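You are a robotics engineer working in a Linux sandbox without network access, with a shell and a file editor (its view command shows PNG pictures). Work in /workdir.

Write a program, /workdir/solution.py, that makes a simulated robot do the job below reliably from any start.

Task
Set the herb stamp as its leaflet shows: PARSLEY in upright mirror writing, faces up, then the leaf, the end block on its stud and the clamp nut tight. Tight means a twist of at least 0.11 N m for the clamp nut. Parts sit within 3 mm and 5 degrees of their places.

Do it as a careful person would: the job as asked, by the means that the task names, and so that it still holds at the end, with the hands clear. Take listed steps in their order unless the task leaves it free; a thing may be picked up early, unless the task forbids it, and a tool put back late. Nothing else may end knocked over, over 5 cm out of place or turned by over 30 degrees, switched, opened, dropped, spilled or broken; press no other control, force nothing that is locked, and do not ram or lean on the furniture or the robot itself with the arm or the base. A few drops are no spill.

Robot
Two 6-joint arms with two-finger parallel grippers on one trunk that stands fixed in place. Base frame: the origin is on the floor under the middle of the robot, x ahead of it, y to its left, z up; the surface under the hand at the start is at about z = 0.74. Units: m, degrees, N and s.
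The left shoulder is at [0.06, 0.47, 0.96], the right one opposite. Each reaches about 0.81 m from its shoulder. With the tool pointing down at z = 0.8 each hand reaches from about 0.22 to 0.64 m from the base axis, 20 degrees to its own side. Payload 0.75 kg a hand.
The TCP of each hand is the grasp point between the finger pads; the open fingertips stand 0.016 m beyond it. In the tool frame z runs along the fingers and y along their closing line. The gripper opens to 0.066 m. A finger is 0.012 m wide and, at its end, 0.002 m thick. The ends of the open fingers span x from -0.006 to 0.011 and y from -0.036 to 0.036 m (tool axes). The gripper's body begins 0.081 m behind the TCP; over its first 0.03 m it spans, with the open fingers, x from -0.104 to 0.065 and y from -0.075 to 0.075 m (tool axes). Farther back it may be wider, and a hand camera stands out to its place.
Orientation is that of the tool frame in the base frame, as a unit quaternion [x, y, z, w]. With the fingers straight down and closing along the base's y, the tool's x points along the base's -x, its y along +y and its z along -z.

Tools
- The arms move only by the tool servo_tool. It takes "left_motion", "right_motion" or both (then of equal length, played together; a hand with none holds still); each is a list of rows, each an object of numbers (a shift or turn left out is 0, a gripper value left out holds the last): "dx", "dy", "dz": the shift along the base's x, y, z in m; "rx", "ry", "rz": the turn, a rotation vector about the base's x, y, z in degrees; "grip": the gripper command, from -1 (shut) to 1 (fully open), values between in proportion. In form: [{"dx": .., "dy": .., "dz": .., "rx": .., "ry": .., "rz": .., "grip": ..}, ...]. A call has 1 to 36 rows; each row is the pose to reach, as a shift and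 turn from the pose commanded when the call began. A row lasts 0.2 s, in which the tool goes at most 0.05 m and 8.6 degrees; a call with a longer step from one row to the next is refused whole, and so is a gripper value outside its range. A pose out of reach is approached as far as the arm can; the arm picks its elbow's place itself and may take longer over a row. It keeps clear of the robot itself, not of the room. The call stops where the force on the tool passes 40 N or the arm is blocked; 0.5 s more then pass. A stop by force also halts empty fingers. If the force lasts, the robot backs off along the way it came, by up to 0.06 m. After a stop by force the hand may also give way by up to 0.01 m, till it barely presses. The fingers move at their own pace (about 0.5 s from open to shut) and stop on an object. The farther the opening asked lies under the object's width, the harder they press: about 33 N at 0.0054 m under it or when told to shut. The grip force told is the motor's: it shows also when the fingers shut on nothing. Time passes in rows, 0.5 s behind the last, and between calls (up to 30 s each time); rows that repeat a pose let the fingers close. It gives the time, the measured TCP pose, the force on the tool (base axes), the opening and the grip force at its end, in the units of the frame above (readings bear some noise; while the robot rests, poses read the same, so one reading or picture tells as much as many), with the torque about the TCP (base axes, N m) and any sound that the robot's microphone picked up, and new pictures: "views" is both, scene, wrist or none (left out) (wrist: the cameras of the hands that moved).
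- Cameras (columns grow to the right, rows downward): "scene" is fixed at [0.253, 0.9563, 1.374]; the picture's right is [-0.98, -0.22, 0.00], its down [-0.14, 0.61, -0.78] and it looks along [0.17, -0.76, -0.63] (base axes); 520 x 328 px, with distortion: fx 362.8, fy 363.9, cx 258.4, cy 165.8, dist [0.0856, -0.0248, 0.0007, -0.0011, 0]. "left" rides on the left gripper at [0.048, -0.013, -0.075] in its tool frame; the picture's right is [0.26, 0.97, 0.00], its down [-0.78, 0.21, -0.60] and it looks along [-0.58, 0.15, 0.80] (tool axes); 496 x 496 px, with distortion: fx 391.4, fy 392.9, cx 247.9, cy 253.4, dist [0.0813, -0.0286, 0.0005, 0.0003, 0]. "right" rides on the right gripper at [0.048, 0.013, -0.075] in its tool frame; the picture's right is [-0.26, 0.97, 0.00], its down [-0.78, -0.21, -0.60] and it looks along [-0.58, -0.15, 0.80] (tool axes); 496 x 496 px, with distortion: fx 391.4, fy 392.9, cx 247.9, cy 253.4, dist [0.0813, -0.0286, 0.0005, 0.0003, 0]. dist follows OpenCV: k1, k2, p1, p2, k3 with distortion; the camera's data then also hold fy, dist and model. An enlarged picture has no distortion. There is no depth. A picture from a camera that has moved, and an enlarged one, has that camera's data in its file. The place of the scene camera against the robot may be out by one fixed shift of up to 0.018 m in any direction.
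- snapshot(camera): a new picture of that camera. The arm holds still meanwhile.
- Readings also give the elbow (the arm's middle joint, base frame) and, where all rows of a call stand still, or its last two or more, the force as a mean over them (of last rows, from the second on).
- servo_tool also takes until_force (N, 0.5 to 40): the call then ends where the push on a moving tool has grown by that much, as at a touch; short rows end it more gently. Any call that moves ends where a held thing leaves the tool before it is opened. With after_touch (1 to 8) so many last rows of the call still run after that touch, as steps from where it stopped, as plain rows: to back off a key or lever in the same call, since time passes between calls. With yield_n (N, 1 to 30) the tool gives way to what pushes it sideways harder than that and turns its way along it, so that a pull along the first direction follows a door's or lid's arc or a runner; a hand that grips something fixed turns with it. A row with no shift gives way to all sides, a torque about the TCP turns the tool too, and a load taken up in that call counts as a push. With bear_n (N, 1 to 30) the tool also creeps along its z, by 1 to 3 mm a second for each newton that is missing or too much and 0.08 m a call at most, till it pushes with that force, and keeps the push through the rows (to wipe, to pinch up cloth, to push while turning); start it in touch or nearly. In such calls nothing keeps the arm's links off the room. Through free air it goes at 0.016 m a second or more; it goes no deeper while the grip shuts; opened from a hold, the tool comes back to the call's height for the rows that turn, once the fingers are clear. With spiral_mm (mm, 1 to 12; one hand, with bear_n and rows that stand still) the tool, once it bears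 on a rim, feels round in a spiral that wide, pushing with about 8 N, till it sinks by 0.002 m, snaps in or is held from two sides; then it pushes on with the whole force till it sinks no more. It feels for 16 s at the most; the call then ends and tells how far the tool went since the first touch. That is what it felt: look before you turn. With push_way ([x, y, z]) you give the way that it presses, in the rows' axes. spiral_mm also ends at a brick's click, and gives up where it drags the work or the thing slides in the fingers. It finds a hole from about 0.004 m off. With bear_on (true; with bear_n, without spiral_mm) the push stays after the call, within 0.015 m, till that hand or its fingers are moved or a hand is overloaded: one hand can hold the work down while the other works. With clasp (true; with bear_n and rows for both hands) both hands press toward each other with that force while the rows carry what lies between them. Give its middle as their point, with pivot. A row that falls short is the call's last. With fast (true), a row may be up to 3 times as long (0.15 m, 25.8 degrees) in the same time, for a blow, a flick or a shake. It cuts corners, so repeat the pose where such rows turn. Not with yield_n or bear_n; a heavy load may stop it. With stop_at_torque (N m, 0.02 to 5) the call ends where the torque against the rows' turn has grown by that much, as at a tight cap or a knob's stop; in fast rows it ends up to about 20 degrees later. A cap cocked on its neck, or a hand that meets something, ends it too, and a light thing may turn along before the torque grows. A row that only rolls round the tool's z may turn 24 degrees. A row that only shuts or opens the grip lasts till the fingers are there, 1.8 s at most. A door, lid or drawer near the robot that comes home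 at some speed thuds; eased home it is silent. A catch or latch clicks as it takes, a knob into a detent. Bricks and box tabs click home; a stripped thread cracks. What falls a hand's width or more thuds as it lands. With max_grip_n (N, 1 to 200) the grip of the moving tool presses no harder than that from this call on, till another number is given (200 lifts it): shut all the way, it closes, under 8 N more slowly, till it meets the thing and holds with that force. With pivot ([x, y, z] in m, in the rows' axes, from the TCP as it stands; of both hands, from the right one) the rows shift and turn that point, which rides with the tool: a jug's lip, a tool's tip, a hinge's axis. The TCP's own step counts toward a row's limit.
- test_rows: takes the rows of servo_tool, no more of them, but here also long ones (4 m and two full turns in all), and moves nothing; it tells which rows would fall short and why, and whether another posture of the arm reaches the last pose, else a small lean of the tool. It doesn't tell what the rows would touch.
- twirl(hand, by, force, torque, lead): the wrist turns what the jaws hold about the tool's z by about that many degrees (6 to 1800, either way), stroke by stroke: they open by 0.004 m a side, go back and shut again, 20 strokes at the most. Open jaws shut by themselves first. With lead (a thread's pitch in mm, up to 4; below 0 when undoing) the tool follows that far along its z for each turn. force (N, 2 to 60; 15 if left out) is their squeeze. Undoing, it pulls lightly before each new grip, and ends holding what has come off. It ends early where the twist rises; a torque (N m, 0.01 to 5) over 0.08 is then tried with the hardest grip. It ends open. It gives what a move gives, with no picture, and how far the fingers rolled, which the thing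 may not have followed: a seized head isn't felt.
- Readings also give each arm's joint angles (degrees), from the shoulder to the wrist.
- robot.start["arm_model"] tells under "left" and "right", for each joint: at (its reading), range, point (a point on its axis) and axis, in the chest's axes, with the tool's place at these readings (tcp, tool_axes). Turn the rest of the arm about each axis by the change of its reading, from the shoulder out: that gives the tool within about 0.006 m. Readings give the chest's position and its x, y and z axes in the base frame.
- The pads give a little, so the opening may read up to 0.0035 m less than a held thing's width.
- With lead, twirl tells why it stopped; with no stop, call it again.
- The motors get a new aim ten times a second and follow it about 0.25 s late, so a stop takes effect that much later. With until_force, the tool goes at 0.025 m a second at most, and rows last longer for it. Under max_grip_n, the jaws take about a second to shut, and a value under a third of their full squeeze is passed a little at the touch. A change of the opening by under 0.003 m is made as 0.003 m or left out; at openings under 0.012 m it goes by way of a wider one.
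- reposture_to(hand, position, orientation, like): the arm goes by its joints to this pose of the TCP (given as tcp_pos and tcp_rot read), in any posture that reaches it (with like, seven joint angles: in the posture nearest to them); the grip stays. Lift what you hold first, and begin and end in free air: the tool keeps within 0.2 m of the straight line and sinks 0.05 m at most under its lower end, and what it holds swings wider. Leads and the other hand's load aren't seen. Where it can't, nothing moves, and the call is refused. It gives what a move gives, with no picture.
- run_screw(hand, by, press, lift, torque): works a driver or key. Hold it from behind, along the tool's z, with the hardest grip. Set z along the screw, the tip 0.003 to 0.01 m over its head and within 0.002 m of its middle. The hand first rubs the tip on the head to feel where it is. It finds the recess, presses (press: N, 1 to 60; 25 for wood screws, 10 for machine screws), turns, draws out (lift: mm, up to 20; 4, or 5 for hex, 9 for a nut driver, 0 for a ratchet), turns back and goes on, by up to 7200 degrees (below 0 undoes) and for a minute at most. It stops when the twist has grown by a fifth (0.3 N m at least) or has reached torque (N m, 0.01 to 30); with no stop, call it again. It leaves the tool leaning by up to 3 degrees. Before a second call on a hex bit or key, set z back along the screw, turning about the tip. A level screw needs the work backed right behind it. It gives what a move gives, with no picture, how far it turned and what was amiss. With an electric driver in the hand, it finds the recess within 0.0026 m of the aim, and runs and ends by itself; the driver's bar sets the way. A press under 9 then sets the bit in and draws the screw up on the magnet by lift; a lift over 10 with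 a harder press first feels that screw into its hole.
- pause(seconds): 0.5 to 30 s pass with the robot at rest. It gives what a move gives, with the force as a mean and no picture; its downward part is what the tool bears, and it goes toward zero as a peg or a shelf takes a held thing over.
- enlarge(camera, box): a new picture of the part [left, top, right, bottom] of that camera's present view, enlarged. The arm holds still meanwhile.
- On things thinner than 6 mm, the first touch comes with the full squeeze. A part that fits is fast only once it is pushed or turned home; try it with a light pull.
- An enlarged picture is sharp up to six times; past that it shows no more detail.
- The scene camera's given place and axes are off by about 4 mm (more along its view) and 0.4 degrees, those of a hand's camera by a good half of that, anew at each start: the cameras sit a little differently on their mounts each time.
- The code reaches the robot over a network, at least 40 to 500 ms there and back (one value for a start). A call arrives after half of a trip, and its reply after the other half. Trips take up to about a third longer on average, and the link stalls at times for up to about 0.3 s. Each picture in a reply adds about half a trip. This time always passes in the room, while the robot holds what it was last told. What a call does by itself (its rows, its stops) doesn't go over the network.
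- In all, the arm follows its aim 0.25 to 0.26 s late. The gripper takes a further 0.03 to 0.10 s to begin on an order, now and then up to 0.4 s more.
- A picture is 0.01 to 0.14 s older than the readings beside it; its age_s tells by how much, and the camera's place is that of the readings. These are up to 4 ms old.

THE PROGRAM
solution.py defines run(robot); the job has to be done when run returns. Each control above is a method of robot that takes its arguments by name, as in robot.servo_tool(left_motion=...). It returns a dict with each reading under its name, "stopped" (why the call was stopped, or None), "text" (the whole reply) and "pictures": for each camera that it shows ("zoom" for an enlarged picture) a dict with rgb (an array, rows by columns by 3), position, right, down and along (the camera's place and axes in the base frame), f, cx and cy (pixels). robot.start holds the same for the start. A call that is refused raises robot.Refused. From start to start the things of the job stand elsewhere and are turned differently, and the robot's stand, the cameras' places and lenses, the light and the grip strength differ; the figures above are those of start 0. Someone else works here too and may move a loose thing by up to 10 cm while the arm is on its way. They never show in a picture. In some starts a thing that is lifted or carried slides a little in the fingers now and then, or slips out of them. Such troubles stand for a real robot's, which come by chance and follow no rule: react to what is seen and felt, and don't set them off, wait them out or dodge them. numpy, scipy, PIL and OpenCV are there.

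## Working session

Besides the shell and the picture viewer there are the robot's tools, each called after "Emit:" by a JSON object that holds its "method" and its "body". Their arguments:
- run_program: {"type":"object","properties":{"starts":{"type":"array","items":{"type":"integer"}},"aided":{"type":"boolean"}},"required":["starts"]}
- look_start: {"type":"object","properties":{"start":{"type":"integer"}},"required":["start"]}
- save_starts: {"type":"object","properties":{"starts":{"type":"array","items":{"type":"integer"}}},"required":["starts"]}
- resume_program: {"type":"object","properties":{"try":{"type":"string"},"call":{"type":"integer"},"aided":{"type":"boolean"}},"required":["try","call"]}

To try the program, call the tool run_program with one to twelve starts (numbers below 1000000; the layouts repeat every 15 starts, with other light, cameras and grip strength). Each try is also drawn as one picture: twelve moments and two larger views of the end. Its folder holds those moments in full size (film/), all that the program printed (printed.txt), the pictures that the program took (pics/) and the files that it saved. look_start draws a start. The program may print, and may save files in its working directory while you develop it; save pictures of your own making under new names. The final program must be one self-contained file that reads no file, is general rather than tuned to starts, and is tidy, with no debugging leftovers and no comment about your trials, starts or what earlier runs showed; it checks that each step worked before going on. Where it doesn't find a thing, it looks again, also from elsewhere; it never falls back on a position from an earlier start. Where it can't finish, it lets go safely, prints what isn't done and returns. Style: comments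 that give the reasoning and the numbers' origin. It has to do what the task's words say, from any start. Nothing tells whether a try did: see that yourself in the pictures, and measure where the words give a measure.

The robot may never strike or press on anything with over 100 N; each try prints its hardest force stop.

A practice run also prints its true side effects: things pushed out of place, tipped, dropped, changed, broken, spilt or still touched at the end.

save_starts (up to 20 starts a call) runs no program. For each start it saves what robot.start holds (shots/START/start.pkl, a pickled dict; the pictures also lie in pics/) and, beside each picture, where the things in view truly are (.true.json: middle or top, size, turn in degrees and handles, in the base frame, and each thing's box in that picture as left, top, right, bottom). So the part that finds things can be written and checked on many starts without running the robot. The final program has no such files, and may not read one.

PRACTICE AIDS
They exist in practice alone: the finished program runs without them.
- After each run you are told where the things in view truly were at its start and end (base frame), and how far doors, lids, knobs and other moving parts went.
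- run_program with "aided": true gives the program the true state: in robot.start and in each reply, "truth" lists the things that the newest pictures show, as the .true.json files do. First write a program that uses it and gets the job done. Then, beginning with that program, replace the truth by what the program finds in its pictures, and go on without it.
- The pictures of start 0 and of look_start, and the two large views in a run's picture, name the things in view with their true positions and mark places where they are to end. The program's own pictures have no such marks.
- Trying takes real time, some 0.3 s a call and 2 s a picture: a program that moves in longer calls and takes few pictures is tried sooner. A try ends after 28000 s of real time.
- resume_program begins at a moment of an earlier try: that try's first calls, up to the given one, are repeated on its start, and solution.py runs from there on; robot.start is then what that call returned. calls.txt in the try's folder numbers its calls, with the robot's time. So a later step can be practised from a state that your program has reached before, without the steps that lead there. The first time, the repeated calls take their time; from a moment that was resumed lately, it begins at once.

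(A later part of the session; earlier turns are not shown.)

View /workdir/tmp/m1.png

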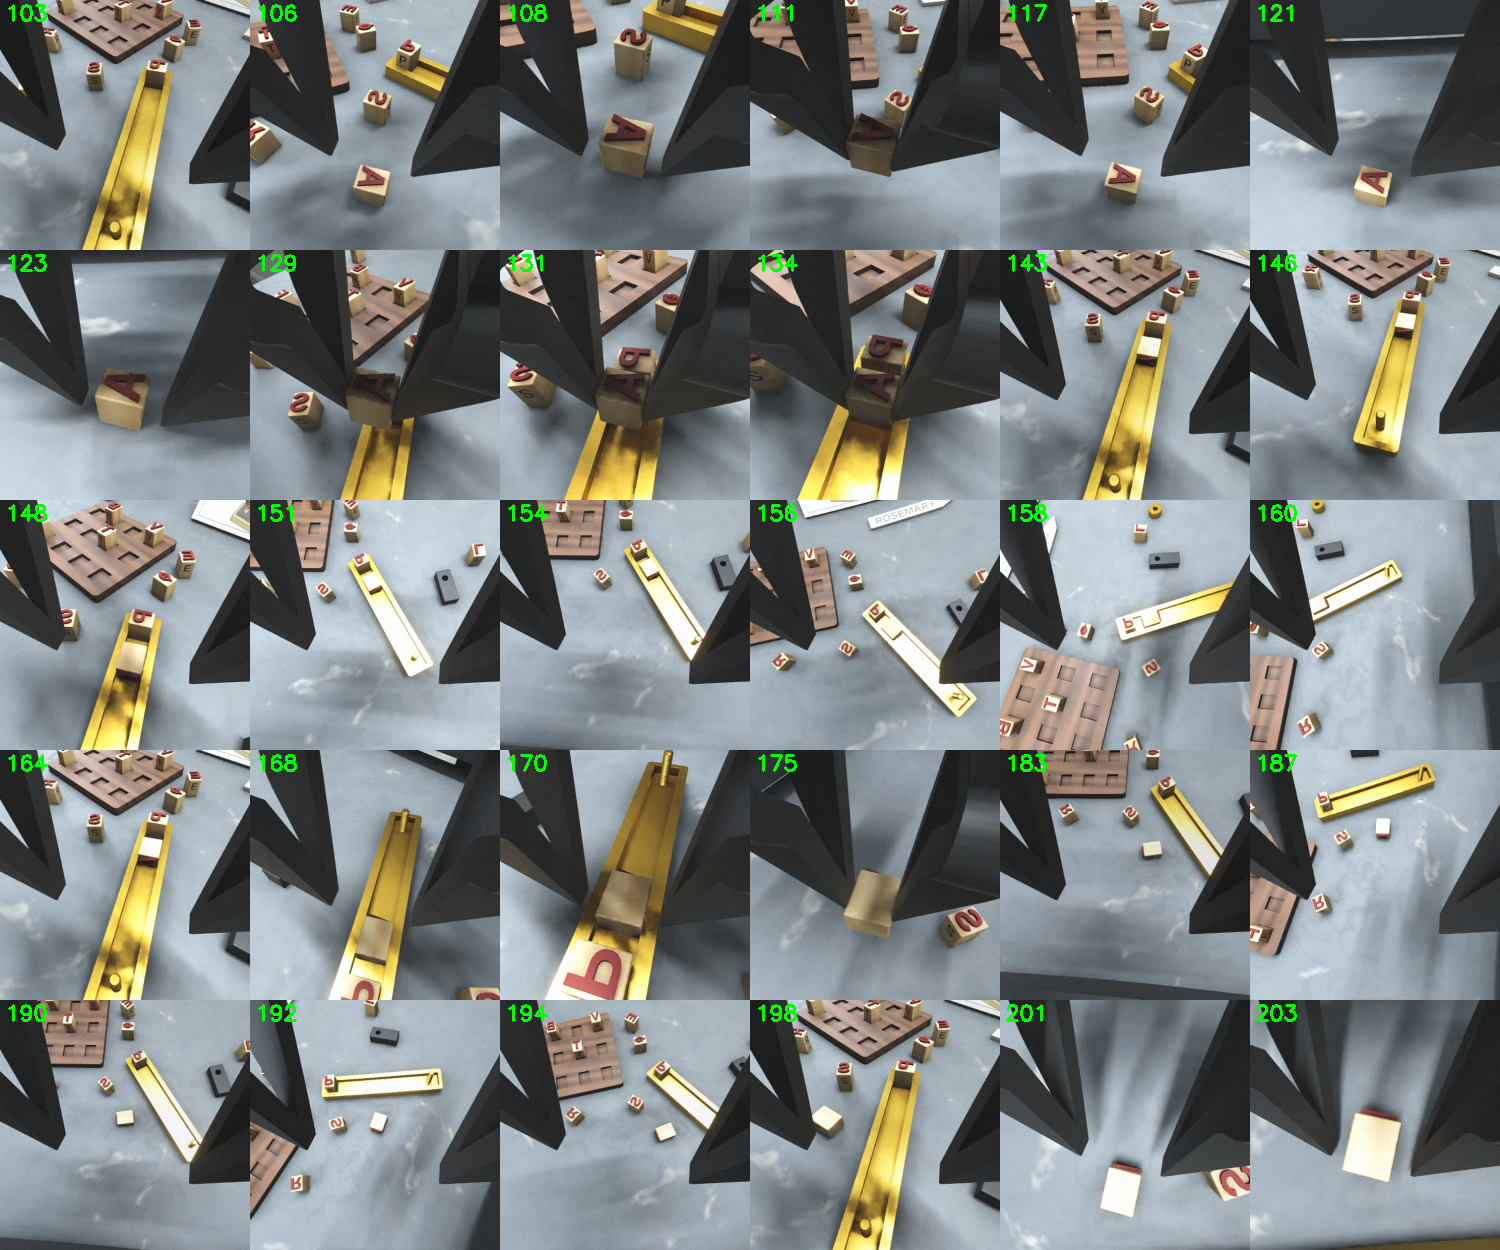

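View /workdir/tmp/m2.png

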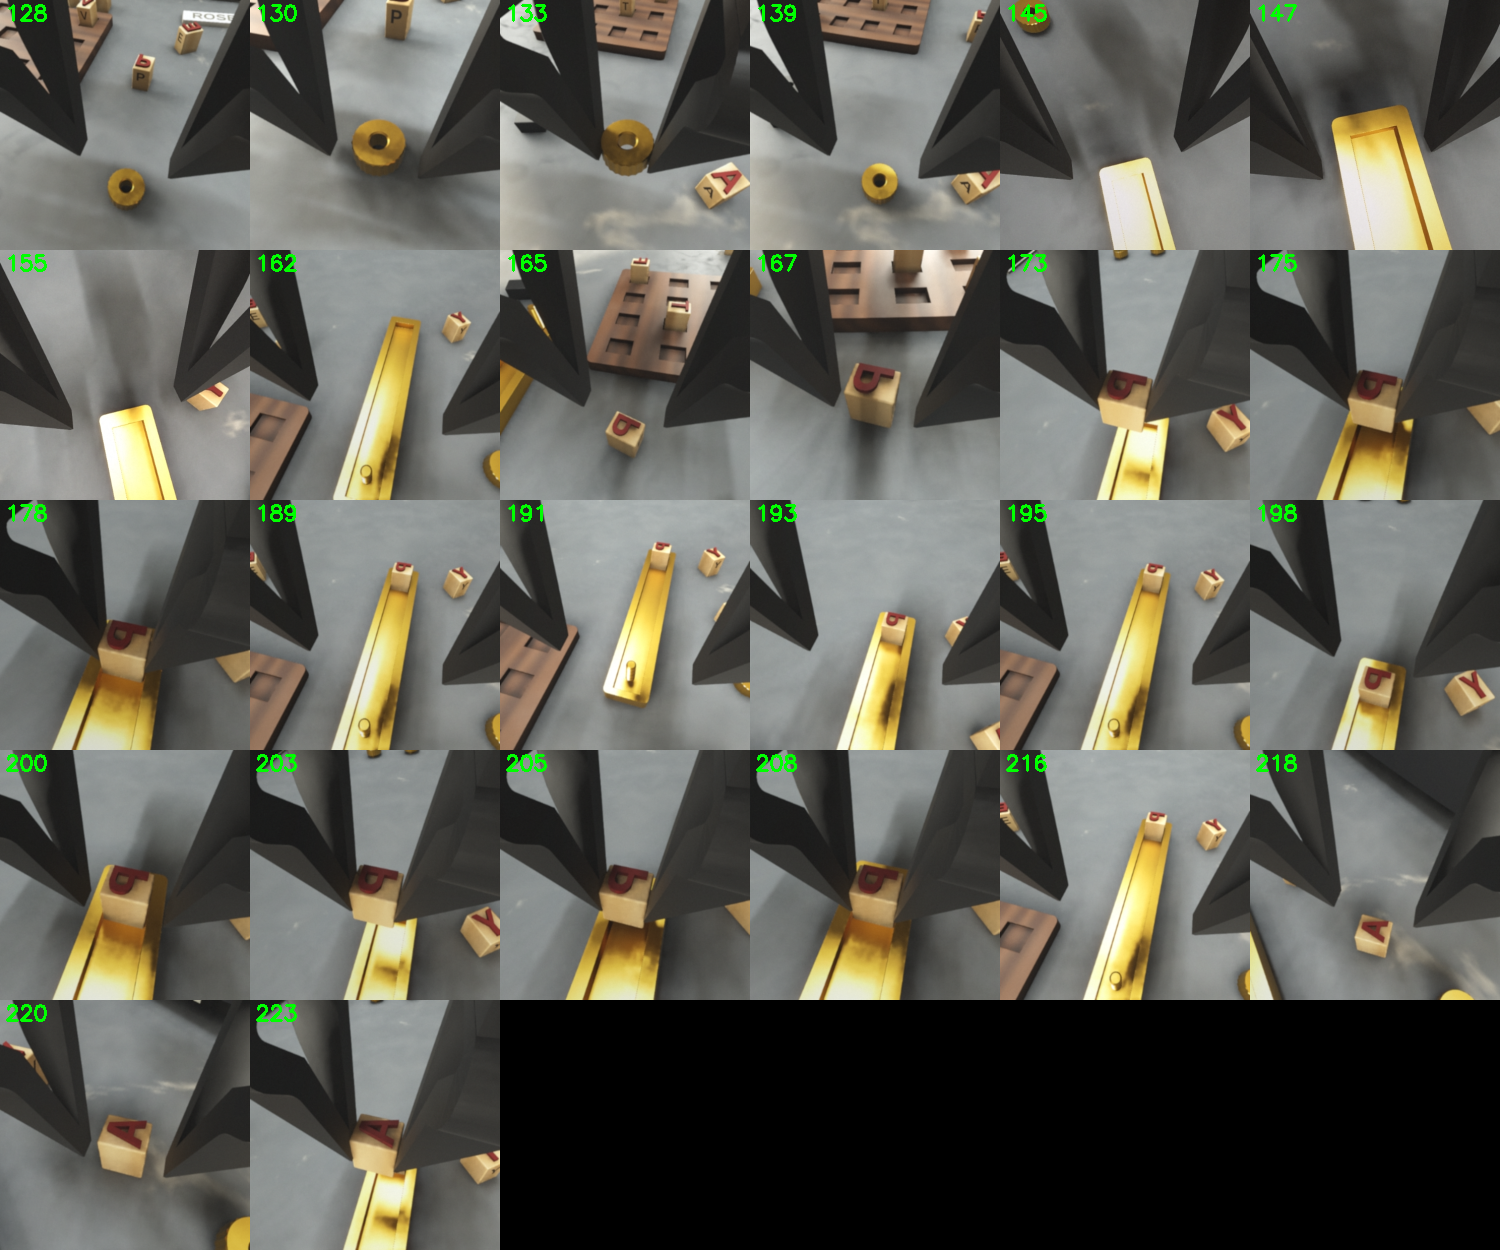

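Emit:
{"method": "run_program", "body": {"starts": [531,532,533,534,535,536,537,538,539,540], "aided": false}}

```text
start 531: the program ran to its end; ended at 1499 s after 515 calls; force stops 0; side effects: none; picture: runs/068_start531/film.png
truly, at the start (base frame, m): stamp holder middle [0.358, -0.041, 0.758], turned 176.0 degrees; letter e block middle [0.651, 0.271, 0.755], turned -145.0 degrees; letter s block middle [0.495, 0.067, 0.755], turned 135.0 degrees; letter a block middle [0.348, 0.146, 0.755], turned 154.0 degrees; letter p block middle [0.442, 0.151, 0.755], turned 99.0 degrees; leaf block middle [0.486, 0.461, 0.755], turned 50.0 degrees; letter y block middle [0.299, 0.232, 0.755], turned 22.0 degrees; letter r block middle [0.402, 0.059, 0.755], turned -55.0 degrees; letter l block middle [0.342, 0.079, 0.755], turned -132.0 degrees; end block middle [0.536, -0.023, 0.748], turned 13.0 degrees; clamp nut middle [0.559, 0.047, 0.746], turned -42.0 degrees; letter t block middle [0.539, 0.279, 0.763], turned -90.0 degrees; letter f block middle [0.487, 0.363, 0.763], turned -90.0 degrees; letter board middle [0.539, 0.3, 0.746], turned -90.0 degrees; letter v block middle [0.591, 0.237, 0.763], turned -90.0 degrees; letter b block middle [0.591, 0.321, 0.763], turned -90.0 degrees
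truly, at the end (base frame, m): stamp holder middle [0.353, -0.046, 0.758], turned 174.0 degrees; letter e block middle [0.353, -0.046, 0.763], turned 174.0 degrees; letter s block middle [0.32, -0.043, 0.763], turned 174.0 degrees; letter a block middle [0.286, -0.04, 0.763], turned 174.0 degrees; letter p block middle [0.269, -0.038, 0.763], turned 174.0 degrees; leaf block middle [0.388, -0.05, 0.763], turned 174.0 degrees; letter y block middle [0.371, -0.048, 0.763], turned 174.0 degrees; letter r block middle [0.303, -0.041, 0.763], turned 174.0 degrees; letter l block middle [0.336, -0.045, 0.763], turned 174.0 degrees; end block middle [0.424, -0.053, 0.756], turned 174.0 degrees; clamp nut middle [0.435, -0.055, 0.77], turned 79.0 degrees; ribbon die middle [0.449, -0.56, 0.747], turned -90.0 degrees; clover die middle [0.459, -0.64, 0.747], turned -90.0 degrees; square die middle [0.464, -0.72, 0.747], turned -90.0 degrees; bridge bar middle [0.439, -0.405, 0.746], turned -87.0 degrees; piston middle [0.541, -0.605, 0.753], turned -90.0 degrees
The stamp is set, and the clamp nut took a twist of 0.18 N m.

start 532: the program ran to its end; ended at 483 s after 158 calls; force stops 0; side effects: none; picture: runs/068_start532/film.png
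truly, at the start (base frame, m): stamp holder middle [0.564, -0.29, 0.758], turned 82.0 degrees; letter e block middle [0.331, -0.143, 0.755], turned 56.0 degrees; letter s block middle [0.471, 0.164, 0.751], turned 70.0 degrees; letter a block middle [0.523, -0.143, 0.755], turned -93.0 degrees; letter p block middle [0.579, -0.133, 0.755], turned 1.0 degrees; leaf block middle [0.651, 0.208, 0.755], turned 134.0 degrees; letter y block middle [0.38, -0.125, 0.755], turned -42.0 degrees; letter r block middle [0.473, -0.216, 0.755], turned -145.0 degrees; letter l block middle [0.449, -0.077, 0.755], turned -6.0 degrees; end block middle [0.43, -0.374, 0.748], turned 29.0 degrees; clamp nut middle [0.436, -0.308, 0.746], turned 119.0 degrees; letter f block middle [0.487, 0.113, 0.763], turned -90.0 degrees; letter t block middle [0.539, 0.029, 0.763], turned -90.0 degrees; letter board middle [0.539, 0.05, 0.746], turned -90.0 degrees; thumb nut middle [0.444, -0.52, 0.747], turned -90.0 degrees; letter b block middle [0.591, 0.071, 0.763], turned -90.0 degrees
truly, at the end (base frame, m): stamp holder middle [0.564, -0.29, 0.758], turned 82.0 degrees; letter e block middle [0.331, -0.143, 0.755], turned 56.0 degrees; letter s block middle [0.471, 0.164, 0.751], turned 70.0 degrees; letter a block middle [0.523, -0.143, 0.755], turned -93.0 degrees; letter p block middle [0.579, -0.133, 0.755], turned 1.0 degrees; leaf block middle [0.651, 0.208, 0.755], turned 134.0 degrees; letter y block middle [0.38, -0.125, 0.755], turned -42.0 degrees; letter r block middle [0.473, -0.216, 0.755], turned -145.0 degrees; letter l block middle [0.449, -0.077, 0.755], turned -6.0 degrees; end block middle [0.43, -0.374, 0.748], turned 29.0 degrees; clamp nut middle [0.436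, -0.308, 0.746], turned 119.0 degrees; bridge bar middle [0.439, -0.655, 0.746], turned -87.0 degrees; thumb nut middle [0.444, -0.52, 0.747], turned -90.0 degrees; thumb nut middle [0.514, -0.51, 0.747], turned -90.0 degrees; press screw middle [0.619, -0.51, 0.776], turned -90.0 degrees; clover die middle [0.459, -0.89, 0.747], turned -90.0 degrees
Looking for the S
Not done, as the S is nowhere to be seen. Still to be set: P, A, R, S, L, E, Y, leaf, end block, clamp nut

start 533: the program ran to its end; ended at 897 s after 378 calls; force stops 0; side effects: none; picture: runs/068_start533/film.png
truly, at the start (base frame, m): stamp holder middle [0.327, -0.01, 0.758], turned 83.0 degrees; letter e block middle [0.47, 0.503, 0.755], turned 5.0 degrees; letter s block middle [0.47, 0.116, 0.755], turned -27.0 degrees; letter a block middle [0.531, 0.476, 0.755], turned -34.0 degrees; letter p block middle [0.56, 0.181, 0.755], turned -139.0 degrees; leaf block middle [0.712, 0.416, 0.755], turned 39.0 degrees; letter y block middle [0.506, 0.198, 0.755], turned 45.0 degrees; letter r block middle [0.309, 0.264, 0.755], turned -154.0 degrees; letter l block middle [0.38, 0.167, 0.755], turned 44.0 degrees; end block middle [0.495, -0.077, 0.748], turned -115.0 degrees; clamp nut middle [0.437, 0.023, 0.746], turned -15.0 degrees; letter f block middle [0.487, 0.413, 0.763], turned -90.0 degrees; letter t block middle [0.539, 0.329, 0.763], turned -90.0 degrees; letter board middle [0.539, 0.35, 0.746], turned -90.0 degrees; letter v block middle [0.591, 0.287, 0.763], turned -90.0 degrees; letter b block middle [0.591, 0.371, 0.763], turned -90.0 degrees
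truly, at the end (base frame, m): stamp holder middle [0.315, 0.05, 0.758], turned 57.0 degrees; letter e block middle [0.315, 0.05, 0.763], turned 56.0 degrees; letter s block middle [0.334, 0.078, 0.763], turned 56.0 degrees; letter a block middle [0.352, 0.107, 0.763], turned 56.0 degrees; letter p block middle [0.362, 0.121, 0.763], turned 56.0 degrees; leaf block middle [0.296, 0.021, 0.763], turned 57.0 degrees; letter y block middle [0.306, 0.035, 0.763], turned 57.0 degrees; letter r block middle [0.343, 0.092, 0.763], turned 56.0 degrees; letter l block middle [0.324, 0.064, 0.763], turned 56.0 degrees; end block middle [0.276, -0.009, 0.756], turned 56.0 degrees; clamp nut middle [0.27, -0.019, 0.77], turned -93.0 degrees; clover die middle [0.459, -0.59, 0.747], turned -90.0 degrees; square die middle [0.464, -0.67, 0.747], turned -90.0 degrees; piston middle [0.541, -0.555, 0.753], turned -90.0 degrees; letter f block middle [0.487, 0.413, 0.763], turned -90.0 degrees; clay slug middle [0.629, -0.615, 0.767], turned -90.0 degrees
The stamp is set, and the clamp nut took a twist of 0.24 N m.

start 534: the program ran to its end; ended at 1375 s after 478 calls; force stops 0; side effects: none; picture: runs/068_start534/film.png
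truly, at the start (base frame, m): stamp holder middle [0.379, -0.039, 0.758], turned 149.0 degrees; letter s block middle [0.541, 0.328, 0.755], turned 13.0 degrees; letter a block middle [0.656, 0.106, 0.755], turned 19.0 degrees; letter p block middle [0.687, 0.226, 0.755], turned -81.0 degrees; leaf block middle [0.532, -0.178, 0.755], turned 130.0 degrees; letter y block middle [0.682, 0.293, 0.755], turned -134.0 degrees; letter r block middle [0.349, 0.059, 0.755], turned -47.0 degrees; letter l block middle [0.297, 0.11, 0.755], turned -109.0 degrees; end block middle [0.538, -0.073, 0.748], turned -168.0 degrees; clamp nut middle [0.499, -0.29, 0.746], turned 117.0 degrees; ribbon die middle [0.449, -0.71, 0.747], turned -90.0 degrees; bridge bar middle [0.439, -0.555, 0.746], turned -87.0 degrees; clover die middle [0.459, -0.79, 0.747], turned -90.0 degrees; letter f block middle [0.487, 0.213, 0.763], turned -90.0 degrees; piston middle [0.541, -0.755, 0.753], turned -90.0 degrees; letter t block middle [0.539, 0.129, 0.763], turned -90.0 degrees
truly, at the end (base frame, m): stamp holder middle [0.379, -0.04, 0.758], turned 149.0 degrees; letter e block middle [0.38, -0.04, 0.763], turned 149.0 degrees; letter s block middle [0.351, -0.022, 0.763], turned 149.0 degrees; letter a block middle [0.321, -0.005, 0.763], turned 149.0 degrees; letter p block middle [0.307, 0.004, 0.763], turned 148.0 degrees; leaf block middle [0.41, -0.058, 0.763], turned 149.0 degrees; letter y block middle [0.395, -0.049, 0.763], turned 149.0 degrees; letter r block middle [0.336, -0.014, 0.763], turned 149.0 degrees; letter l block middle [0.365, -0.031, 0.763], turned 149.0 degrees; end block middle [0.44, -0.076, 0.756], turned 148.0 degrees; clamp nut middle [0.45, -0.083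, 0.77], turned -109.0 degrees; bridge bar middle [0.439, -0.555, 0.746], turned -87.0 degrees; ribbon die middle [0.449, -0.71, 0.747], turned -90.0 degrees; thumb nut middle [0.444, -0.42, 0.747], turned -90.0 degrees; clover die middle [0.459, -0.79, 0.747], turned -90.0 degrees; thumb nut middle [0.514, -0.41, 0.747], turned -90.0 degrees
Trouble: the P is not where it was
Looking for the P
The stamp is set, and the clamp nut took a twist of 0.22 N m.

start 535: the program ran to its end; ended at 1297 s after 485 calls; force stops 0; side effects: none; picture: runs/068_start535/film.png
truly, at the start (base frame, m): stamp holder middle [0.488, -0.074, 0.758], turned -111.0 degrees; letter e block middle [0.583, 0.059, 0.755], turned -146.0 degrees; letter s block middle [0.684, 0.329, 0.755], turned 134.0 degrees; letter a block middle [0.455, 0.059, 0.755], turned -130.0 degrees; letter p block middle [0.51, 0.098, 0.755], turned 87.0 degrees; leaf block middle [0.62, 0.437, 0.755], turned 81.0 degrees; letter y block middle [0.344, 0.015, 0.755], turned -140.0 degrees; letter r block middle [0.657, 0.24, 0.755], turned -44.0 degrees; letter l block middle [0.656, 0.188, 0.751], turned -85.0 degrees; end block middle [0.348, 0.27, 0.748], turned -163.0 degrees; clamp nut middle [0.396, 0.079, 0.746], turned -176.0 degrees; letter f block middle [0.487, 0.313, 0.763], turned -90.0 degrees; letter t block middle [0.539, 0.229, 0.763], turned -90.0 degrees; letter board middle [0.539, 0.25, 0.746], turned -90.0 degrees; letter b block middle [0.591, 0.271, 0.763], turned -90.0 degrees; letter v block middle [0.591, 0.187, 0.763], turned -90.0 degrees
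truly, at the end (base frame, m): stamp holder middle [0.368, 0.031, 0.758], turned -146.0 degrees; letter e block middle [0.369, 0.031, 0.763], turned -146.0 degrees; letter s block middle [0.34, 0.013, 0.763], turned -146.0 degrees; letter a block middle [0.312, -0.007, 0.763], turned -146.0 degrees; letter p block middle [0.298, -0.016, 0.763], turned -146.0 degrees; leaf block middle [0.397, 0.051, 0.763], turned -146.0 degrees; letter y block middle [0.383, 0.041, 0.763], turned -146.0 degrees; letter r block middle [0.326, 0.003, 0.763], turned -146.0 degrees; letter l block middle [0.355, 0.022, 0.763], turned -146.0 degrees; end block middle [0.427, 0.071, 0.756], turned -146.0 degrees; clamp nut middle [0.437, 0.077, 0.77], turned 23.0 degrees; ribbon die middle [0.449, -0.61, 0.747], turned -90.0 degrees; clover die middle [0.459, -0.69, 0.747], turned -90.0 degrees; bridge bar middle [0.439, -0.455, 0.746], turned -87.0 degrees; square die middle [0.464, -0.77, 0.747], turned -90.0 degrees; piston middle [0.541, -0.655, 0.753], turned -90.0 degrees
Looking for the L
Looking for the L
The stamp is set, and the clamp nut took a twist of 0.24 N m.

start 536: the program ran to its end; ended at 1156 s after 440 calls; force stops 0; side effects: none; picture: runs/068_start536/film.png
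truly, at the start (base frame, m): stamp holder middle [0.517, 0.083, 0.758], turned 9.0 degrees; letter e block middle [0.465, 0.446, 0.755], turned 178.0 degrees; letter s block middle [0.367, 0.085, 0.755], turned -170.0 degrees; letter a block middle [0.768, 0.329, 0.755], turned -155.0 degrees; letter p block middle [0.37, 0.192, 0.755], turned -2.0 degrees; leaf block middle [0.405, 0.243, 0.755], turned 146.0 degrees; letter y block middle [0.638, 0.162, 0.755], turned 153.0 degrees; letter r block middle [0.685, 0.176, 0.755], turned 121.0 degrees; letter l block middle [0.452, 0.328, 0.755], turned 66.0 degrees; end block middle [0.432, -0.015, 0.748], turned 52.0 degrees; clamp nut middle [0.608, -0.041, 0.746], turned -44.0 degrees; thumb nut middle [0.494, -0.27, 0.747], turned -90.0 degrees; letter f block middle [0.537, 0.363, 0.763], turned -90.0 degrees; letter t block middle [0.589, 0.279, 0.763], turned -90.0 degrees; letter board middle [0.589, 0.3, 0.746], turned -90.0 degrees; letter v block middle [0.641, 0.237, 0.763], turned -90.0 degrees
truly, at the end (base frame, m): stamp holder middle [0.462, 0.119, 0.758], turned 45.0 degrees; letter e block middle [0.462, 0.119, 0.763], turned 45.0 degrees; letter s block middle [0.486, 0.143, 0.763], turned 45.0 degrees; letter a block middle [0.51, 0.166, 0.763], turned 45.0 degrees; letter p block middle [0.522, 0.178, 0.763], turned 45.0 degrees; leaf block middle [0.438, 0.094, 0.763], turned 45.0 degrees; letter y block middle [0.45, 0.106, 0.763], turned 45.0 degrees; letter r block middle [0.498, 0.155, 0.763], turned 45.0 degrees; letter l block middle [0.474, 0.13, 0.763], turned 45.0 degrees; end block middle [0.412, 0.069, 0.756], turned 45.0 degrees; clamp nut middle [0.404, 0.06, 0.77], turned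 41.0 degrees; ribbon die middle [0.499, -0.56, 0.747], turned -90.0 degrees; clover die middle [0.509, -0.64, 0.747], turned -90.0 degrees; square die middle [0.514, -0.72, 0.747], turned -90.0 degrees; bridge bar middle [0.489, -0.405, 0.746], turned -87.0 degrees; piston middle [0.591, -0.605, 0.753], turned -90.0 degrees
The stamp is set, and the clamp nut took a twist of 0.25 N m.

start 537: the program ran to its end; ended at 1399 s after 487 calls; force stops 0; side effects: none; picture: runs/068_start537/film.png
truly, at the start (base frame, m): stamp holder middle [0.545, -0.031, 0.758], turned -92.0 degrees; letter e block middle [0.662, 0.234, 0.755], turned 157.0 degrees; letter s block middle [0.454, 0.025, 0.755], turned 63.0 degrees; letter a block middle [0.455, -0.022, 0.755], turned -20.0 degrees; letter p block middle [0.341, 0.15, 0.755], turned -166.0 degrees; leaf block middle [0.323, 0.034, 0.755], turned 169.0 degrees; letter y block middle [0.606, 0.086, 0.755], turned 65.0 degrees; letter r block middle [0.509, 0.433, 0.755], turned -37.0 degrees; letter l block middle [0.546, 0.135, 0.755], turned -133.0 degrees; end block middle [0.325, -0.056, 0.748], turned 37.0 degrees; clamp nut middle [0.485, 0.109, 0.746], turned -81.0 degrees; letter f block middle [0.487, 0.313, 0.763], turned -90.0 degrees; letter t block middle [0.539, 0.229, 0.763], turned -90.0 degrees; letter board middle [0.539, 0.25, 0.746], turned -90.0 degrees; letter v block middle [0.591, 0.187, 0.763], turned -90.0 degrees; letter b block middle [0.591, 0.271, 0.763], turned -90.0 degrees
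truly, at the end (base frame, m): stamp holder middle [0.446, -0.19, 0.758], turned -92.0 degrees; letter e block middle [0.446, -0.189, 0.763], turned -92.0 degrees; letter s block middle [0.445, -0.223, 0.763], turned -92.0 degrees; letter a block middle [0.444, -0.257, 0.763], turned -92.0 degrees; letter p block middle [0.444, -0.274, 0.763], turned -92.0 degrees; leaf block middle [0.447, -0.155, 0.763], turned -91.0 degrees; letter y block middle [0.447, -0.172, 0.763], turned -92.0 degrees; letter r block middle [0.445, -0.24, 0.763], turned -92.0 degrees; letter l block middle [0.446, -0.206, 0.763], turned -92.0 degrees; end block middle [0.448, -0.119, 0.756], turned -92.0 degrees; clamp nut middle [0.449, -0.107, 0.77], turned 156.0 degrees; ribbon die middle [0.449, -0.61, 0.747], turned -90.0 degrees; clover die middle [0.459, -0.69, 0.747], turned -90.0 degrees; bridge bar middle [0.439, -0.455, 0.746], turned -87.0 degrees; square die middle [0.464, -0.77, 0.747], turned -90.0 degrees; piston middle [0.541, -0.655, 0.753], turned -90.0 degrees
Trouble: the R is not where it was
Looking for the R
The stamp is set, and the clamp nut took a twist of 0.17 N m.

start 538: the program ran to its end; ended at 1389 s after 507 calls; force stops 0; side effects: none; picture: runs/068_start538/film.png
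truly, at the start (base frame, m): stamp holder middle [0.496, -0.101, 0.758], turned -26.0 degrees; letter e block middle [0.784, 0.43, 0.755], turned -92.0 degrees; letter s block middle [0.553, 0.041, 0.755], turned -45.0 degrees; letter a block middle [0.784, 0.367, 0.755], turned 99.0 degrees; letter p block middle [0.65, 0.107, 0.755], turned 170.0 degrees; leaf block middle [0.461, 0.216, 0.755], turned 66.0 degrees; letter y block middle [0.508, 0.238, 0.755], turned -39.0 degrees; letter r block middle [0.656, 0.429, 0.755], turned -40.0 degrees; letter l block middle [0.453, 0.283, 0.755], turned 162.0 degrees; end block middle [0.604, 0.162, 0.748], turned 34.0 degrees; clamp nut middle [0.492, 0.109, 0.746], turned -133.0 degrees; letter f block middle [0.587, 0.363, 0.763], turned -90.0 degrees; letter t block middle [0.639, 0.279, 0.763], turned -90.0 degrees; letter board middle [0.639, 0.3, 0.746], turned -90.0 degrees; letter b block middle [0.691, 0.321, 0.763], turned -90.0 degrees; letter v block middle [0.691, 0.237, 0.763], turned -90.0 degrees
truly, at the end (base frame, m): stamp holder middle [0.357, 0.021, 0.758], turned 32.0 degrees; letter e block middle [0.356, 0.02, 0.763], turned 32.0 degrees; letter s block middle [0.385, 0.038, 0.763], turned 32.0 degrees; letter a block middle [0.414, 0.056, 0.763], turned 32.0 degrees; letter p block middle [0.428, 0.065, 0.763], turned 32.0 degrees; leaf block middle [0.327, 0.002, 0.763], turned 32.0 degrees; letter y block middle [0.342, 0.011, 0.763], turned 32.0 degrees; letter r block middle [0.399, 0.047, 0.763], turned 32.0 degrees; letter l block middle [0.371, 0.029, 0.763], turned 32.0 degrees; end block middle [0.297, -0.017, 0.756], turned 32.0 degrees; clamp nut middle [0.286, -0.023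, 0.77], turned 127.0 degrees; ribbon die middle [0.549, -0.56, 0.747], turned -90.0 degrees; clover die middle [0.559, -0.64, 0.747], turned -90.0 degrees; square die middle [0.564, -0.72, 0.747], turned -90.0 degrees; piston middle [0.641, -0.605, 0.753], turned -90.0 degrees
Trouble: stopped in row 4 (left hand): the held thing left the tool; the commanded pose is now the measured one
Looking for the L
Looking for the L
Trouble: the row is not where it was
The stamp is set, and the clamp nut took a twist of 0.16 N m.

start 539: the program ran to its end; ended at 1126 s after 457 calls; force stops 0; side effects: none; picture: runs/068_start539/film.png
truly, at the start (base frame, m): stamp holder middle [0.385, 0.156, 0.758], turned 12.0 degrees; letter e block middle [0.388, 0.281, 0.755], turned -21.0 degrees; letter s block middle [0.356, 0.364, 0.755], turned -32.0 degrees; letter a block middle [0.67, 0.465, 0.755], turned 136.0 degrees; letter p block middle [0.632, 0.219, 0.755], turned 3.0 degrees; leaf block middle [0.402, 0.0, 0.755], turned -46.0 degrees; letter r block middle [0.295, 0.294, 0.755], turned -87.0 degrees; letter l block middle [0.558, 0.041, 0.755], turned 83.0 degrees; end block middle [0.464, 0.036, 0.748], turned 72.0 degrees; clamp nut middle [0.437, -0.075, 0.746], turned 36.0 degrees; letter f block middle [0.487, 0.413, 0.763], turned -90.0 degrees; letter t block middle [0.539, 0.329, 0.763], turned -90.0 degrees; letter board middle [0.539, 0.35, 0.746], turned -90.0 degrees; letter b block middle [0.591, 0.371, 0.763], turned -90.0 degrees; letter v block middle [0.591, 0.287, 0.763], turned -90.0 degrees; thumb nut middle [0.444, -0.22, 0.747], turned -90.0 degrees
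truly, at the end (base frame, m): stamp holder middle [0.394, 0.155, 0.758], turned 11.0 degrees; letter e block middle [0.393, 0.155, 0.763], turned 11.0 degrees; letter s block middle [0.426, 0.162, 0.763], turned 11.0 degrees; letter a block middle [0.46, 0.168, 0.763], turned 11.0 degrees; letter p block middle [0.476, 0.171, 0.763], turned 11.0 degrees; leaf block middle [0.359, 0.149, 0.763], turned 11.0 degrees; letter y block middle [0.376, 0.152, 0.763], turned 11.0 degrees; letter r block middle [0.443, 0.165, 0.763], turned 11.0 degrees; letter l block middle [0.409, 0.158, 0.763], turned 11.0 degrees; end block middle [0.324, 0.141, 0.756], turned 11.0 degrees; clamp nut middle [0.312, 0.139, 0.77], turned 36.0 degrees; clover die middle [0.459, -0.59, 0.747], turned -90.0 degrees; ribbon die middle [0.449, -0.51, 0.747], turned -90.0 degrees; square die middle [0.464, -0.67, 0.747], turned -90.0 degrees; letter f block middle [0.487, 0.413, 0.763], turned -90.0 degrees; piston middle [0.541, -0.555, 0.753], turned -90.0 degrees
Looking for the end block
Trouble: the A is not where it was
Looking for the A
Trouble: the leaf lies otherwise than it seemed to
The stamp is set, and the clamp nut took a twist of 0.22 N m.

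start 540: the program ran to its end; ended at 960 s after 392 calls; force stops 0; side effects: none; picture: runs/068_start540/film.png
truly, at the start (base frame, m): stamp holder middle [0.312, 0.168, 0.758], turned -68.0 degrees; letter e block middle [0.596, 0.322, 0.755], turned 114.0 degrees; letter s block middle [0.563, 0.14, 0.755], turned 133.0 degrees; letter a block middle [0.551, 0.321, 0.755], turned -51.0 degrees; letter p block middle [0.635, 0.215, 0.762], turned -150.0 degrees; leaf block middle [0.503, 0.616, 0.755], turned -22.0 degrees; letter y block middle [0.432, 0.089, 0.755], turned 146.0 degrees; letter r block middle [0.49, 0.275, 0.755], turned 113.0 degrees; letter l block middle [0.538, 0.21, 0.755], turned -138.0 degrees; end block middle [0.482, 0.178, 0.748], turned 108.0 degrees; clamp nut middle [0.496, -0.024, 0.746], turned -22.0 degrees; thumb nut middle [0.444, -0.12, 0.747], turned -90.0 degrees; letter t block middle [0.539, 0.429, 0.763], turned -90.0 degrees; letter f block middle [0.487, 0.513, 0.763], turned -90.0 degrees; thumb nut middle [0.514, -0.11, 0.747], turned -90.0 degrees; letter board middle [0.539, 0.45, 0.746], turned -90.0 degrees
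truly, at the end (base frame, m): stamp holder middle [0.318, 0.16, 0.758], turned -67.0 degrees; letter e block middle [0.318, 0.161, 0.763], turned -68.0 degrees; letter s block middle [0.331, 0.129, 0.763], turned -68.0 degrees; letter a block middle [0.344, 0.098, 0.763], turned -67.0 degrees; letter p block middle [0.351, 0.082, 0.763], turned -67.0 degrees; leaf block middle [0.305, 0.192, 0.763], turned -68.0 degrees; letter y block middle [0.311, 0.176, 0.763], turned -68.0 degrees; letter r block middle [0.337, 0.114, 0.763], turned -68.0 degrees; letter l block middle [0.324, 0.145, 0.763], turned -68.0 degrees; end block middle [0.291, 0.225, 0.756], turned -68.0 degrees; clamp nut middle [0.286, 0.237, 0.77], turned -89.0 degrees; square die middle [0.464, -0.57, 0.747], turned -90.0 degrees; letter f block middle [0.487, 0.513, 0.763], turned -90.0 degrees; clover die middle [0.459, -0.49, 0.747], turned -90.0 degrees; ribbon die middle [0.449, -0.41, 0.747], turned -90.0 degrees; letter t block middle [0.539, 0.429, 0.763], turned -90.0 degrees
The stamp is set, and the clamp nut took a twist of 0.15 N m.
```

```bash
cd /workdir; ls runs/068_start532/pics/*.png | xargs -n1 basename | tr '\n' ' '; cat src/70_bench.py | sed -n 150,470p
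```

```text
000_left.png 000_right.png 000_scene.png 008_right.png 010_right.png 013_right.png 016_right.png 018_right.png 024_left.png 027_left.png 030_left.png 032_left.png 035_left.png 038_left.png 040_left.png 043_left.png 046_left.png 048_left.png 052_left.png 054_left.png 057_left.png 059_left.png 063_left.png 068_right.png 071_right.png 073_right.png 076_right.png 079_right.png 082_right.png 085_right.png 087_right.png 089_right.png 093_right.png 095_right.png 097_right.png 102_left.png 104_left.png 107_left.png 109_left.png 111_left.png 114_left.png 116_left.png 118_left.png 120_left.png 123_left.png 127_right.png 129_right.png 131_right.png 133_right.png 137_right.png 140_right.png 142_right.png 144_right.png 146_right.png 149_right.png 152_right.png 155_right.png 157_right.png 160_right.png 162_right.png 166_left.png 170_left.png 172_left.png 174_left.png 176_left.png 179_left.png 181_left.png 183_left.png 185_left.png 187_left.png 190_left.png     """The holder, the end block, the leaf and the S look much the same when turned end for end.
    The fit is turned so if the evidence for that is greater by the margin."""
    if fit.shape.name not in ("holder", "end block", "leaf", "S"):
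        return fit
    other = fit_shape(close_up(view, fit.shape, fit.pose), fit.shape, fit.pose @ frame(turn(180 * EZ)),
                      (2, 2, 2, 1, 1, 2), reach=3.0, screens=screens)
    gain = sum(other.evidence[k] - fit.evidence[k] for k in (GLYPH, HOLE, STUD))
    if isinstance(fit.shape, Block):
        gain += 5 * (face_likeness(view, fit.shape, other.pose) - face_likeness(view, fit.shape, fit.pose))
    return other if gain > margin else fit


class Bench:
    """The things of the job, the look-alikes near them, and how to tell each in a view."""
    # The blocks on the letter board stand in pockets, about 8 mm above the table.
    in_pockets = ("T", "F", "V", "B")

    def __init__(self):
        self.reader, self.tumbler = FaceReader(), Tumbler()
        self.blocks = {name: Thing(block, (TABLE + 8, 4.0) if name in self.in_pockets else (TABLE, 0.5))
                       for name, block in BLOCKS.items()}
        self.holder, self.end_block, self.nut = Thing(HOLDER), Thing(END_BLOCK), Thing(NUT)
        self.parts = [self.blocks[name] for name in (*"PARSLEY", "leaf")] + [self.end_block, self.nut]
        # misses tell of close looks that failed: the shape, its expected pose, and whether from above.
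        self.thumb_nuts, self.misses, self.floor = [], [], None
        # Where each part belongs, in the holder's axes. As on the leaflet, the P stands against
        # the end of the channel that is away from the stud, and the others close up behind it.
        for k, block in enumerate(self.parts[:8]):
            block.seat = shift(HOLDER.channel_x1 - (2 * k + 1) * Block.high[0], 0, HOLDER.floor)
        self.end_block.seat = shift(HOLDER.stud_x - END_BLOCK.hole_x, 0, HOLDER.floor)
        self.nut.seat = shift(HOLDER.stud_x, 0, HOLDER.floor + END_BLOCK.high[2])

    def known(self, *but):
        things = [*self.blocks.values(), self.holder, self.end_block, self.nut, *self.thumb_nuts]
        return [thing for thing in things if thing.pose is not None and thing not in but]

    def standing(self, view):
        if view.blocks is None:
            # A glyph matches its own picture by 0.9 or more, and another's by 0.86 at most. Seen
            # edge on, it can pass for the leaf, but then it has no block's outline round it.
            view.blocks = [fit for fit in self.reader.standing_blocks(view) if fit.merit > 0.88 and fit.support > 0.36]
        return view.blocks

    def sightings(self, view, thing, near, radius, posture):
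        """Fits of what may be the thing within radius of near, each with a merit from 0 to 1."""
        shape = thing.shape
        if isinstance(shape, Block):
            return [fit for fit in self.standing(view) if fit.shape is shape]
        if shape is HOLDER and (fits := self.filled_holders(view)):
            return fits
        ups = [EZ] * (posture != FALLEN) + [EY] * (posture != STANDING and shape is END_BLOCK)
        poses = [pose for up in ups
                 for pose in search(view, shape, resting(shape, up), near, radius, 2 if posture == LEANING else 5)]
        poses = [pose for pose in poses if middle_of(shape, pose)[0] > STAND[0] + 10]
        if shape is NUT and self.end_block.in_place and posture != FALLEN:
            poses += [self.holder.pose @ shift(z=z) @ thing.seat for z in (3, 10)]
        if isinstance(shape, Nut):
            others = [other for other in (self.nut, *self.thumb_nuts) if other is not thing]
            poses = [pose for pose in poses if all(flat_distance(pose[:3, 3], other.middle) > 30 for other in others)]
        if posture == LEANING:
            tilts = [turn(EZ * yaw) @ (angle, 0, 0) for angle in (13, 27) for yaw in range(0, 360, 60)]
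            poses = [tilted(shape, pose, tilt) for pose in poses for tilt in tilts]
        fits = [self.examine(view, shape, pose) for pose in poses]
        return [fit for fit in fits if fit.merit > GOOD_MERIT]

    def tumbled(self, thing, views, near, radius):
        """Fits of what may be a block that has fallen within radius of near."""
        others, woods = [(other.shape, other.pose) for other in self.known(thing, self.holder) if not other.lost], []
        for view in views:
            # The closing covers the letter on a block's side.
            woods.append(cv2.morphologyEx(np.maximum(view.map("wood"), view.map("red")), cv2.MORPH_CLOSE, disc(3)))
            for fit in self.standing(view):
                if fit.shape is not thing.shape:
                    others.append((fit.shape, fit.pose))
                    paint(woods[-1], view.project(apply(fit.pose, corners(Block.low, Block.high)[1::2])), 0)

        def free(pose):
            core = apply(pose, np.vstack([corners(Block.low + 4, Block.high - 4), EZ * Block.body / 2]))
            return all(within_box(apply(inverse(there), core), shape.low + 1, shape.high - 1).sum() < 2
                       for shape, there in others)

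        spots = around(near, radius, 0.35).points(TABLE).reshape(-1, 3)
        spots = spots[(np.linalg.norm((spots - near)[:, :2], axis=1) < radius) & (spots[:, 0] > STAND[0] + 10)]
        # Its middle is up to 32 mm high on the letter board, and up to 52 mm on the row.
        middles = np.vstack([spots[self.over_holder(spots, 15) | (z < 32)] + z * EZ for z in range(7, 53, 3)])
        poses = itertools.islice(filter(free, self.tumbler.guesses(views, woods, middles)), 60)
        blocks = [there for shape, there in others if isinstance(shape, Block)]
        return [fit for fit in (self.agreed(thing, views, pose, blocks) for pose in poses) if free(fit.pose)]

    def agreed(self, thing, views, pose, other_blocks):
        """Fits a bare block in each of the views that show it, and takes the mean."""
        probe = Thing(BARE_BLOCK)
        probe.pose = pose
        views = [close_up(view, BARE_BLOCK, pose) for view in views if view.shows(probe.middle)]
        screens = [screen for screen in self.screens(probe) if screen[0] is not thing.shape]
        for tilt in (6, 3):
            fits = [fit_shape(view, BARE_BLOCK, pose, (3, 3, 3, tilt, tilt, tilt), screens=screens) for view in views]
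            weights = [fit.seen * fit.support ** 3 + 1e-6 for fit in fits]
            pose = frame(Rotation.from_matrix([fit.pose[:3, :3] for fit in fits]).mean(weights).as_matrix(),
                         np.average([fit.pose[:3, 3] for fit in fits], 0, weights))
        mean = Fit(BARE_BLOCK, with_face_at_red_end(views, pose))
        probe.seen_at(mean)
        # The less of it the views show, the less their support counts.
        support = sum(fit.support * fit.seen for fit in fits) / (sum(fit.seen for fit in fits) + 0.2)
        mean.merit = support * plainness(views, mean.pose, screens) * self.allowance(probe)
        # A bright side's outline also fits a block that is tipped by 60 degrees, but that leaves the
        # face unexplained, which shows with up to 75 square millimetres.
        mean.merit *= 1 - 0.3 * ramp(stray_red(views, probe.middle, [mean.pose, *other_blocks]), 5, 45)
        # Away from the holder, there is little for it to lean on.
        mean.merit *= 0.92 if probe.askew and not self.at_holder(probe, 5) else 1
        return mean

    def allowance(self, thing):
        """Against the holder's gleam, a bare block shows about a seventh fewer edges than against the table."""
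        return 1.17 if thing.model is BARE_BLOCK and self.at_holder(thing, -6) else 1

    def filled_holders(self, view):
        """A holder with blocks in it no longer looks like one, but they tell where it is."""
        found = []
        for fit in self.standing(view):
            block = self.blocks[fit.shape.name]
            if block.in_place:
                pose = settled(HOLDER, fit.pose @ inverse(block.seat))
                found.append(track(view, HOLDER, pose, (6, 6, 3, 1, 1, 4), 8, self.screens(self.holder, pose)))
                found[-1].merit = found[-1].support * ramp(found[-1].seen, 0.1, 0.3)
        return [fit for fit in found if fit.merit > GOOD_MERIT]

    def examine(self, view, shape, pose):
        """Fits a shape that the search has proposed, and judges it."""
        patch, far = close_up(view, shape, pose), np.linalg.norm(pose[:3, 3] - view.eye)
        slack = (0.1 * far,) * 3 + (2, 2, 10)
        fit = fit_shape(patch, shape, pose, slack, reach=5.0 + 2.0 * (far < 200))
        if fit.support > 0.4:
            fit = right_way_round(view, fit)
        # A thing of another size comes out at a wrong height, by a share of its distance.
        fit.raised = (middle_of(shape, fit.pose) - middle_of(shape, pose))[2] / far
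        fit.merit = (fit.support * colour_merit(patch, shape, fit.pose) * ramp(fit.seen, 0.3, 0.55)
                     * ramp(fit.raised, 0.25, 0.12) * ramp(fit.raised, -0.09, -0.05))
        return fit

    def candidates(self, thing, views, near, radius, posture, bar):
        """Fits of what may be the thing, with a merit over the bar, the likeliest first."""
        weighed, groups = [], []
        if isinstance(thing.shape, Block) and posture == FALLEN and len(views) > 1:
            weighed = [(fit.merit, fit) for fit in self.tumbled(thing, views, near, radius)]
        elif posture == STANDING or thing in (self.end_block, self.nut):
            for k, view in enumerate(views):
                for fit in self.sightings(view, thing, near, radius, posture):
                    fit.picture = k
                    group = next((g for g in groups if flat_distance(g[0].pose[:3, 3], fit.pose[:3, 3]) < 28), None)
                    groups.append([fit]) if group is None else group.append(fit)
            weighed = [(self.weigh(thing, group), max(group, key=lambda fit: fit.merit * (1 + fit.seen)))
                       for group in groups]
        weighed = [(weight - self.discredit(fit), fit) for weight, fit in weighed]
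        return [fit for weight, fit in sorted(weighed, key=lambda pair: -pair[0]) if weight > bar]

    def discredit(self, fit):
        """What seemed to be there, and wasn't when seen from close by, gives way to other sightings.
        A glyph does so at once: if it can't be read from above, its block leans."""
        # A look from the side tells less, and so does one that expected another side to be up.
        count = sum(1 if from_above and np.abs(pose[2, :3]) @ np.abs(fit.pose[2, :3]) > 0.97 else 0.3
                    for shape, pose, from_above in self.misses
                    if shape is fit.shape and flat_distance(middle_of(shape, fit.pose), middle_of(shape, pose)) < 25)
        return count * (0.35 if fit.shape in BLOCKS.values() else 0.06)

    def weigh(self, thing, group):
        weight = max(fit.merit for fit in group) + 0.03 * (len({fit.picture for fit in group}) - 1)
        if thing is self.nut:
            # The thumb nuts are wider and taller, so they seem 3 to 9 % nearer than they are.
            weight -= 0.2 * ramp(np.median([fit.raised for fit in group]), 0.02, 0.08)
        return weight

    def find(self, thing, views, near, radius, postures=(STANDING, FALLEN), bar=GOOD_MERIT):
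        """Sets the thing's pose from the best sighting in the views, and tells if there was one."""
        for posture in postures:
            if fits := self.candidates(thing, views, near, radius, posture, bar):
                self.note(thing, fits[0])
                return True
        return False

    def note(self, thing, fit):
        thing.seen_at(fit)
        for part in self.parts:
            if part.in_place:
                part.pose = self.holder.pose @ part.seat

    def over_holder(self, points, margin):
        if self.holder.pose is None:
            return np.zeros(len(points), bool)
        return (np.abs(apply(inverse(self.holder.pose), points)[:, :2]) < HOLDER.high[:2] + margin).all(1)

    def at_holder(self, thing, margin):
        """Whether some of the thing is over the holder, or within the margin of it."""
        return (thing is not self.holder and thing.pose is not None
                and self.over_holder(np.vstack([thing.box(), thing.middle]), margin).any())

    def screens(self, thing, holder_pose=None):
        """What may hide some of the holder, or of a thing close to it."""
        if thing is not self.holder and not self.at_holder(thing, 25):
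            return []
        pose = self.holder.pose if holder_pose is None else holder_pose
        others = [part for part in self.parts if part is not thing and not part.lost and self.at_holder(part, 0)]
        boxes = WALLS * (thing is not self.holder) + [STUD_IN_HOLE] * (thing is self.end_block)
        return ([(part.shape, pose @ part.seat if part.in_place else part.pose) for part in others]
                + [(box, pose) for box in boxes])

    def hidden(self, view, thing):
        """Whether a loose or spare block hides more than a corner of the thing."""
        blocks = [(block.shape, block.pose) for block in self.blocks.values()
                  if block is not thing and not block.lost and not self.at_holder(block, 0)]
        whole, left = (seen_edges(view, thing.model, thing.pose, 1.5, screens)[1] for screens in ((), blocks))
        return whole - left > 0.15

    def follow(self, view, thing, radius, screens=()):
        """Brings the pose of a thing up to date that is expected within radius of where it was."""
        screens = [*screens, *self.screens(thing)]
        tilt = 1 if thing.plumb else 2
        slack = (radius, radius, radius / 2, tilt, tilt, radius / 2)
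        fit = track(view, thing.model, thing.pose, slack, radius, screens)
        if fit.support > 0.5 and not (thing is self.holder and self.parts[0].in_place):
            fit = right_way_round(view, fit, screens, 0.15)
        fit.support *= self.allowance(thing)
        if fit.borne_out:
            self.note(thing, fit)
            return True
        if self.find(thing, [view], thing.middle, 120) or self.find(thing, [view], thing.middle, 20, (LEANING,)):
            return True
        if isinstance(thing.shape, Block) or not thing.upright:
            self.misses.append((thing.model, thing.pose, unit(view.eye - thing.middle)[2] > 0.6))
        return False

    def error(self, view, part, radius, screens=()):
        """The part's pose in the axes of its seat, or None if the view doesn't show it there."""
        seat = self.holder.pose @ part.seat
        slack = (0.5, 0.5, 3, 0.5, 0.5, 0.5) if part is self.nut else (radius, radius, 0.3, 0.5, 0.5, 3)
        fit = track(view, part.shape, seat, slack, radius + 1, [*screens, *self.screens(part)])
        # In the row, little of a block's outline shows, but its glyph does.
        there = (face_likeness(view, part.shape, fit.pose, screens) > 0.6 if isinstance(part.shape, Block)
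                 else fit.borne_out)
        return inverse(seat) @ fit.pose if there else None

    def sits(self, view, part):
        """Whether the view shows the part in its place. The channel itself keeps a part's turn
        within 4 degrees, and the nut can be off only by its height. Along the row the picture
        may be 2.5 mm out, but the end block fits only if the gaps add up to under 3 mm."""
        if (error := self.error(view, part, 3)) is None:
            return False
        x, y, z = error[:3, 3]
        part.short = -x
        return abs(x) < 4.5 and max(abs(y), z) < 2.3 and abs(heading(error[:3, 0])) < 6

    def follow_row(self, view, radius, screens):
        """From over the channel the holder's ends are hidden, so its place along its length is
        taken from the last block in sight. Tells whether that block is there."""
        for block in [block for block in self.parts[7::-1] if block.in_place]:
            # Of a glyph's outline, which is 48 to 97 mm long, a good part has to show.
            if (seen_edges(view, block.shape, block.pose, 1.0, screens)[0][:, 9] == GLYPH).sum() > 35:
                if (error := self.error(view, block, radius, screens)) is None:
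                    return False
                gaps = max(block.short - self.parts[0].short, 0)
                self.note(self.holder, Fit(HOLDER, self.holder.pose @ shift(x=error[0, 3] + gaps)))
                break
        return True

    def over_stud(self, nut):
        place = apply(inverse(self.holder.pose), nut.pose[:3, 3])
        return flat_distance(place, nut.seat[:3, 3]) < 8 and HOLDER.rim < place[2] < HOLDER.stud_top + 1

    def on_stud(self, nut):
        return self.over_stud(nut) and nut.plumb

    def covered(self, part):
        """Whether another part lies on it."""
        return any(flat_distance(other.middle, part.middle) < 25 and other.middle[2] > part.middle[2] + 10
                   for other in self.parts if not other.lost)

    def stray(self, due):
        """A part, other than the one that is due, that lies in the holder or so close to it that
        the fingers would meet it. Those that were set last come out first."""
        return next((part for part in self.parts[::-1]
                     if part is not due and not part.in_place and self.at_holder(part, 8)), None)

    def find_thumb_nuts(self, views):
        """Once the clamp nut is known, the other nuts are noted, lest they be taken for it later."""
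        for other in [Thing(THUMB_NUT) for _ in range(3)]:
            if self.nut.lost or not self.find(other, views, MIDDLE, MOST, (STANDING,)):
                return
            self.thumb_nuts.append(other)

    def note_thumb_nut(self, pose):
        self.thumb_nuts.append(Thing(THUMB_NUT))
        self.thumb_nuts[-1].seen_at(Fit(THUMB_NUT, shift(*pose[:2, 3], TABLE)))
```

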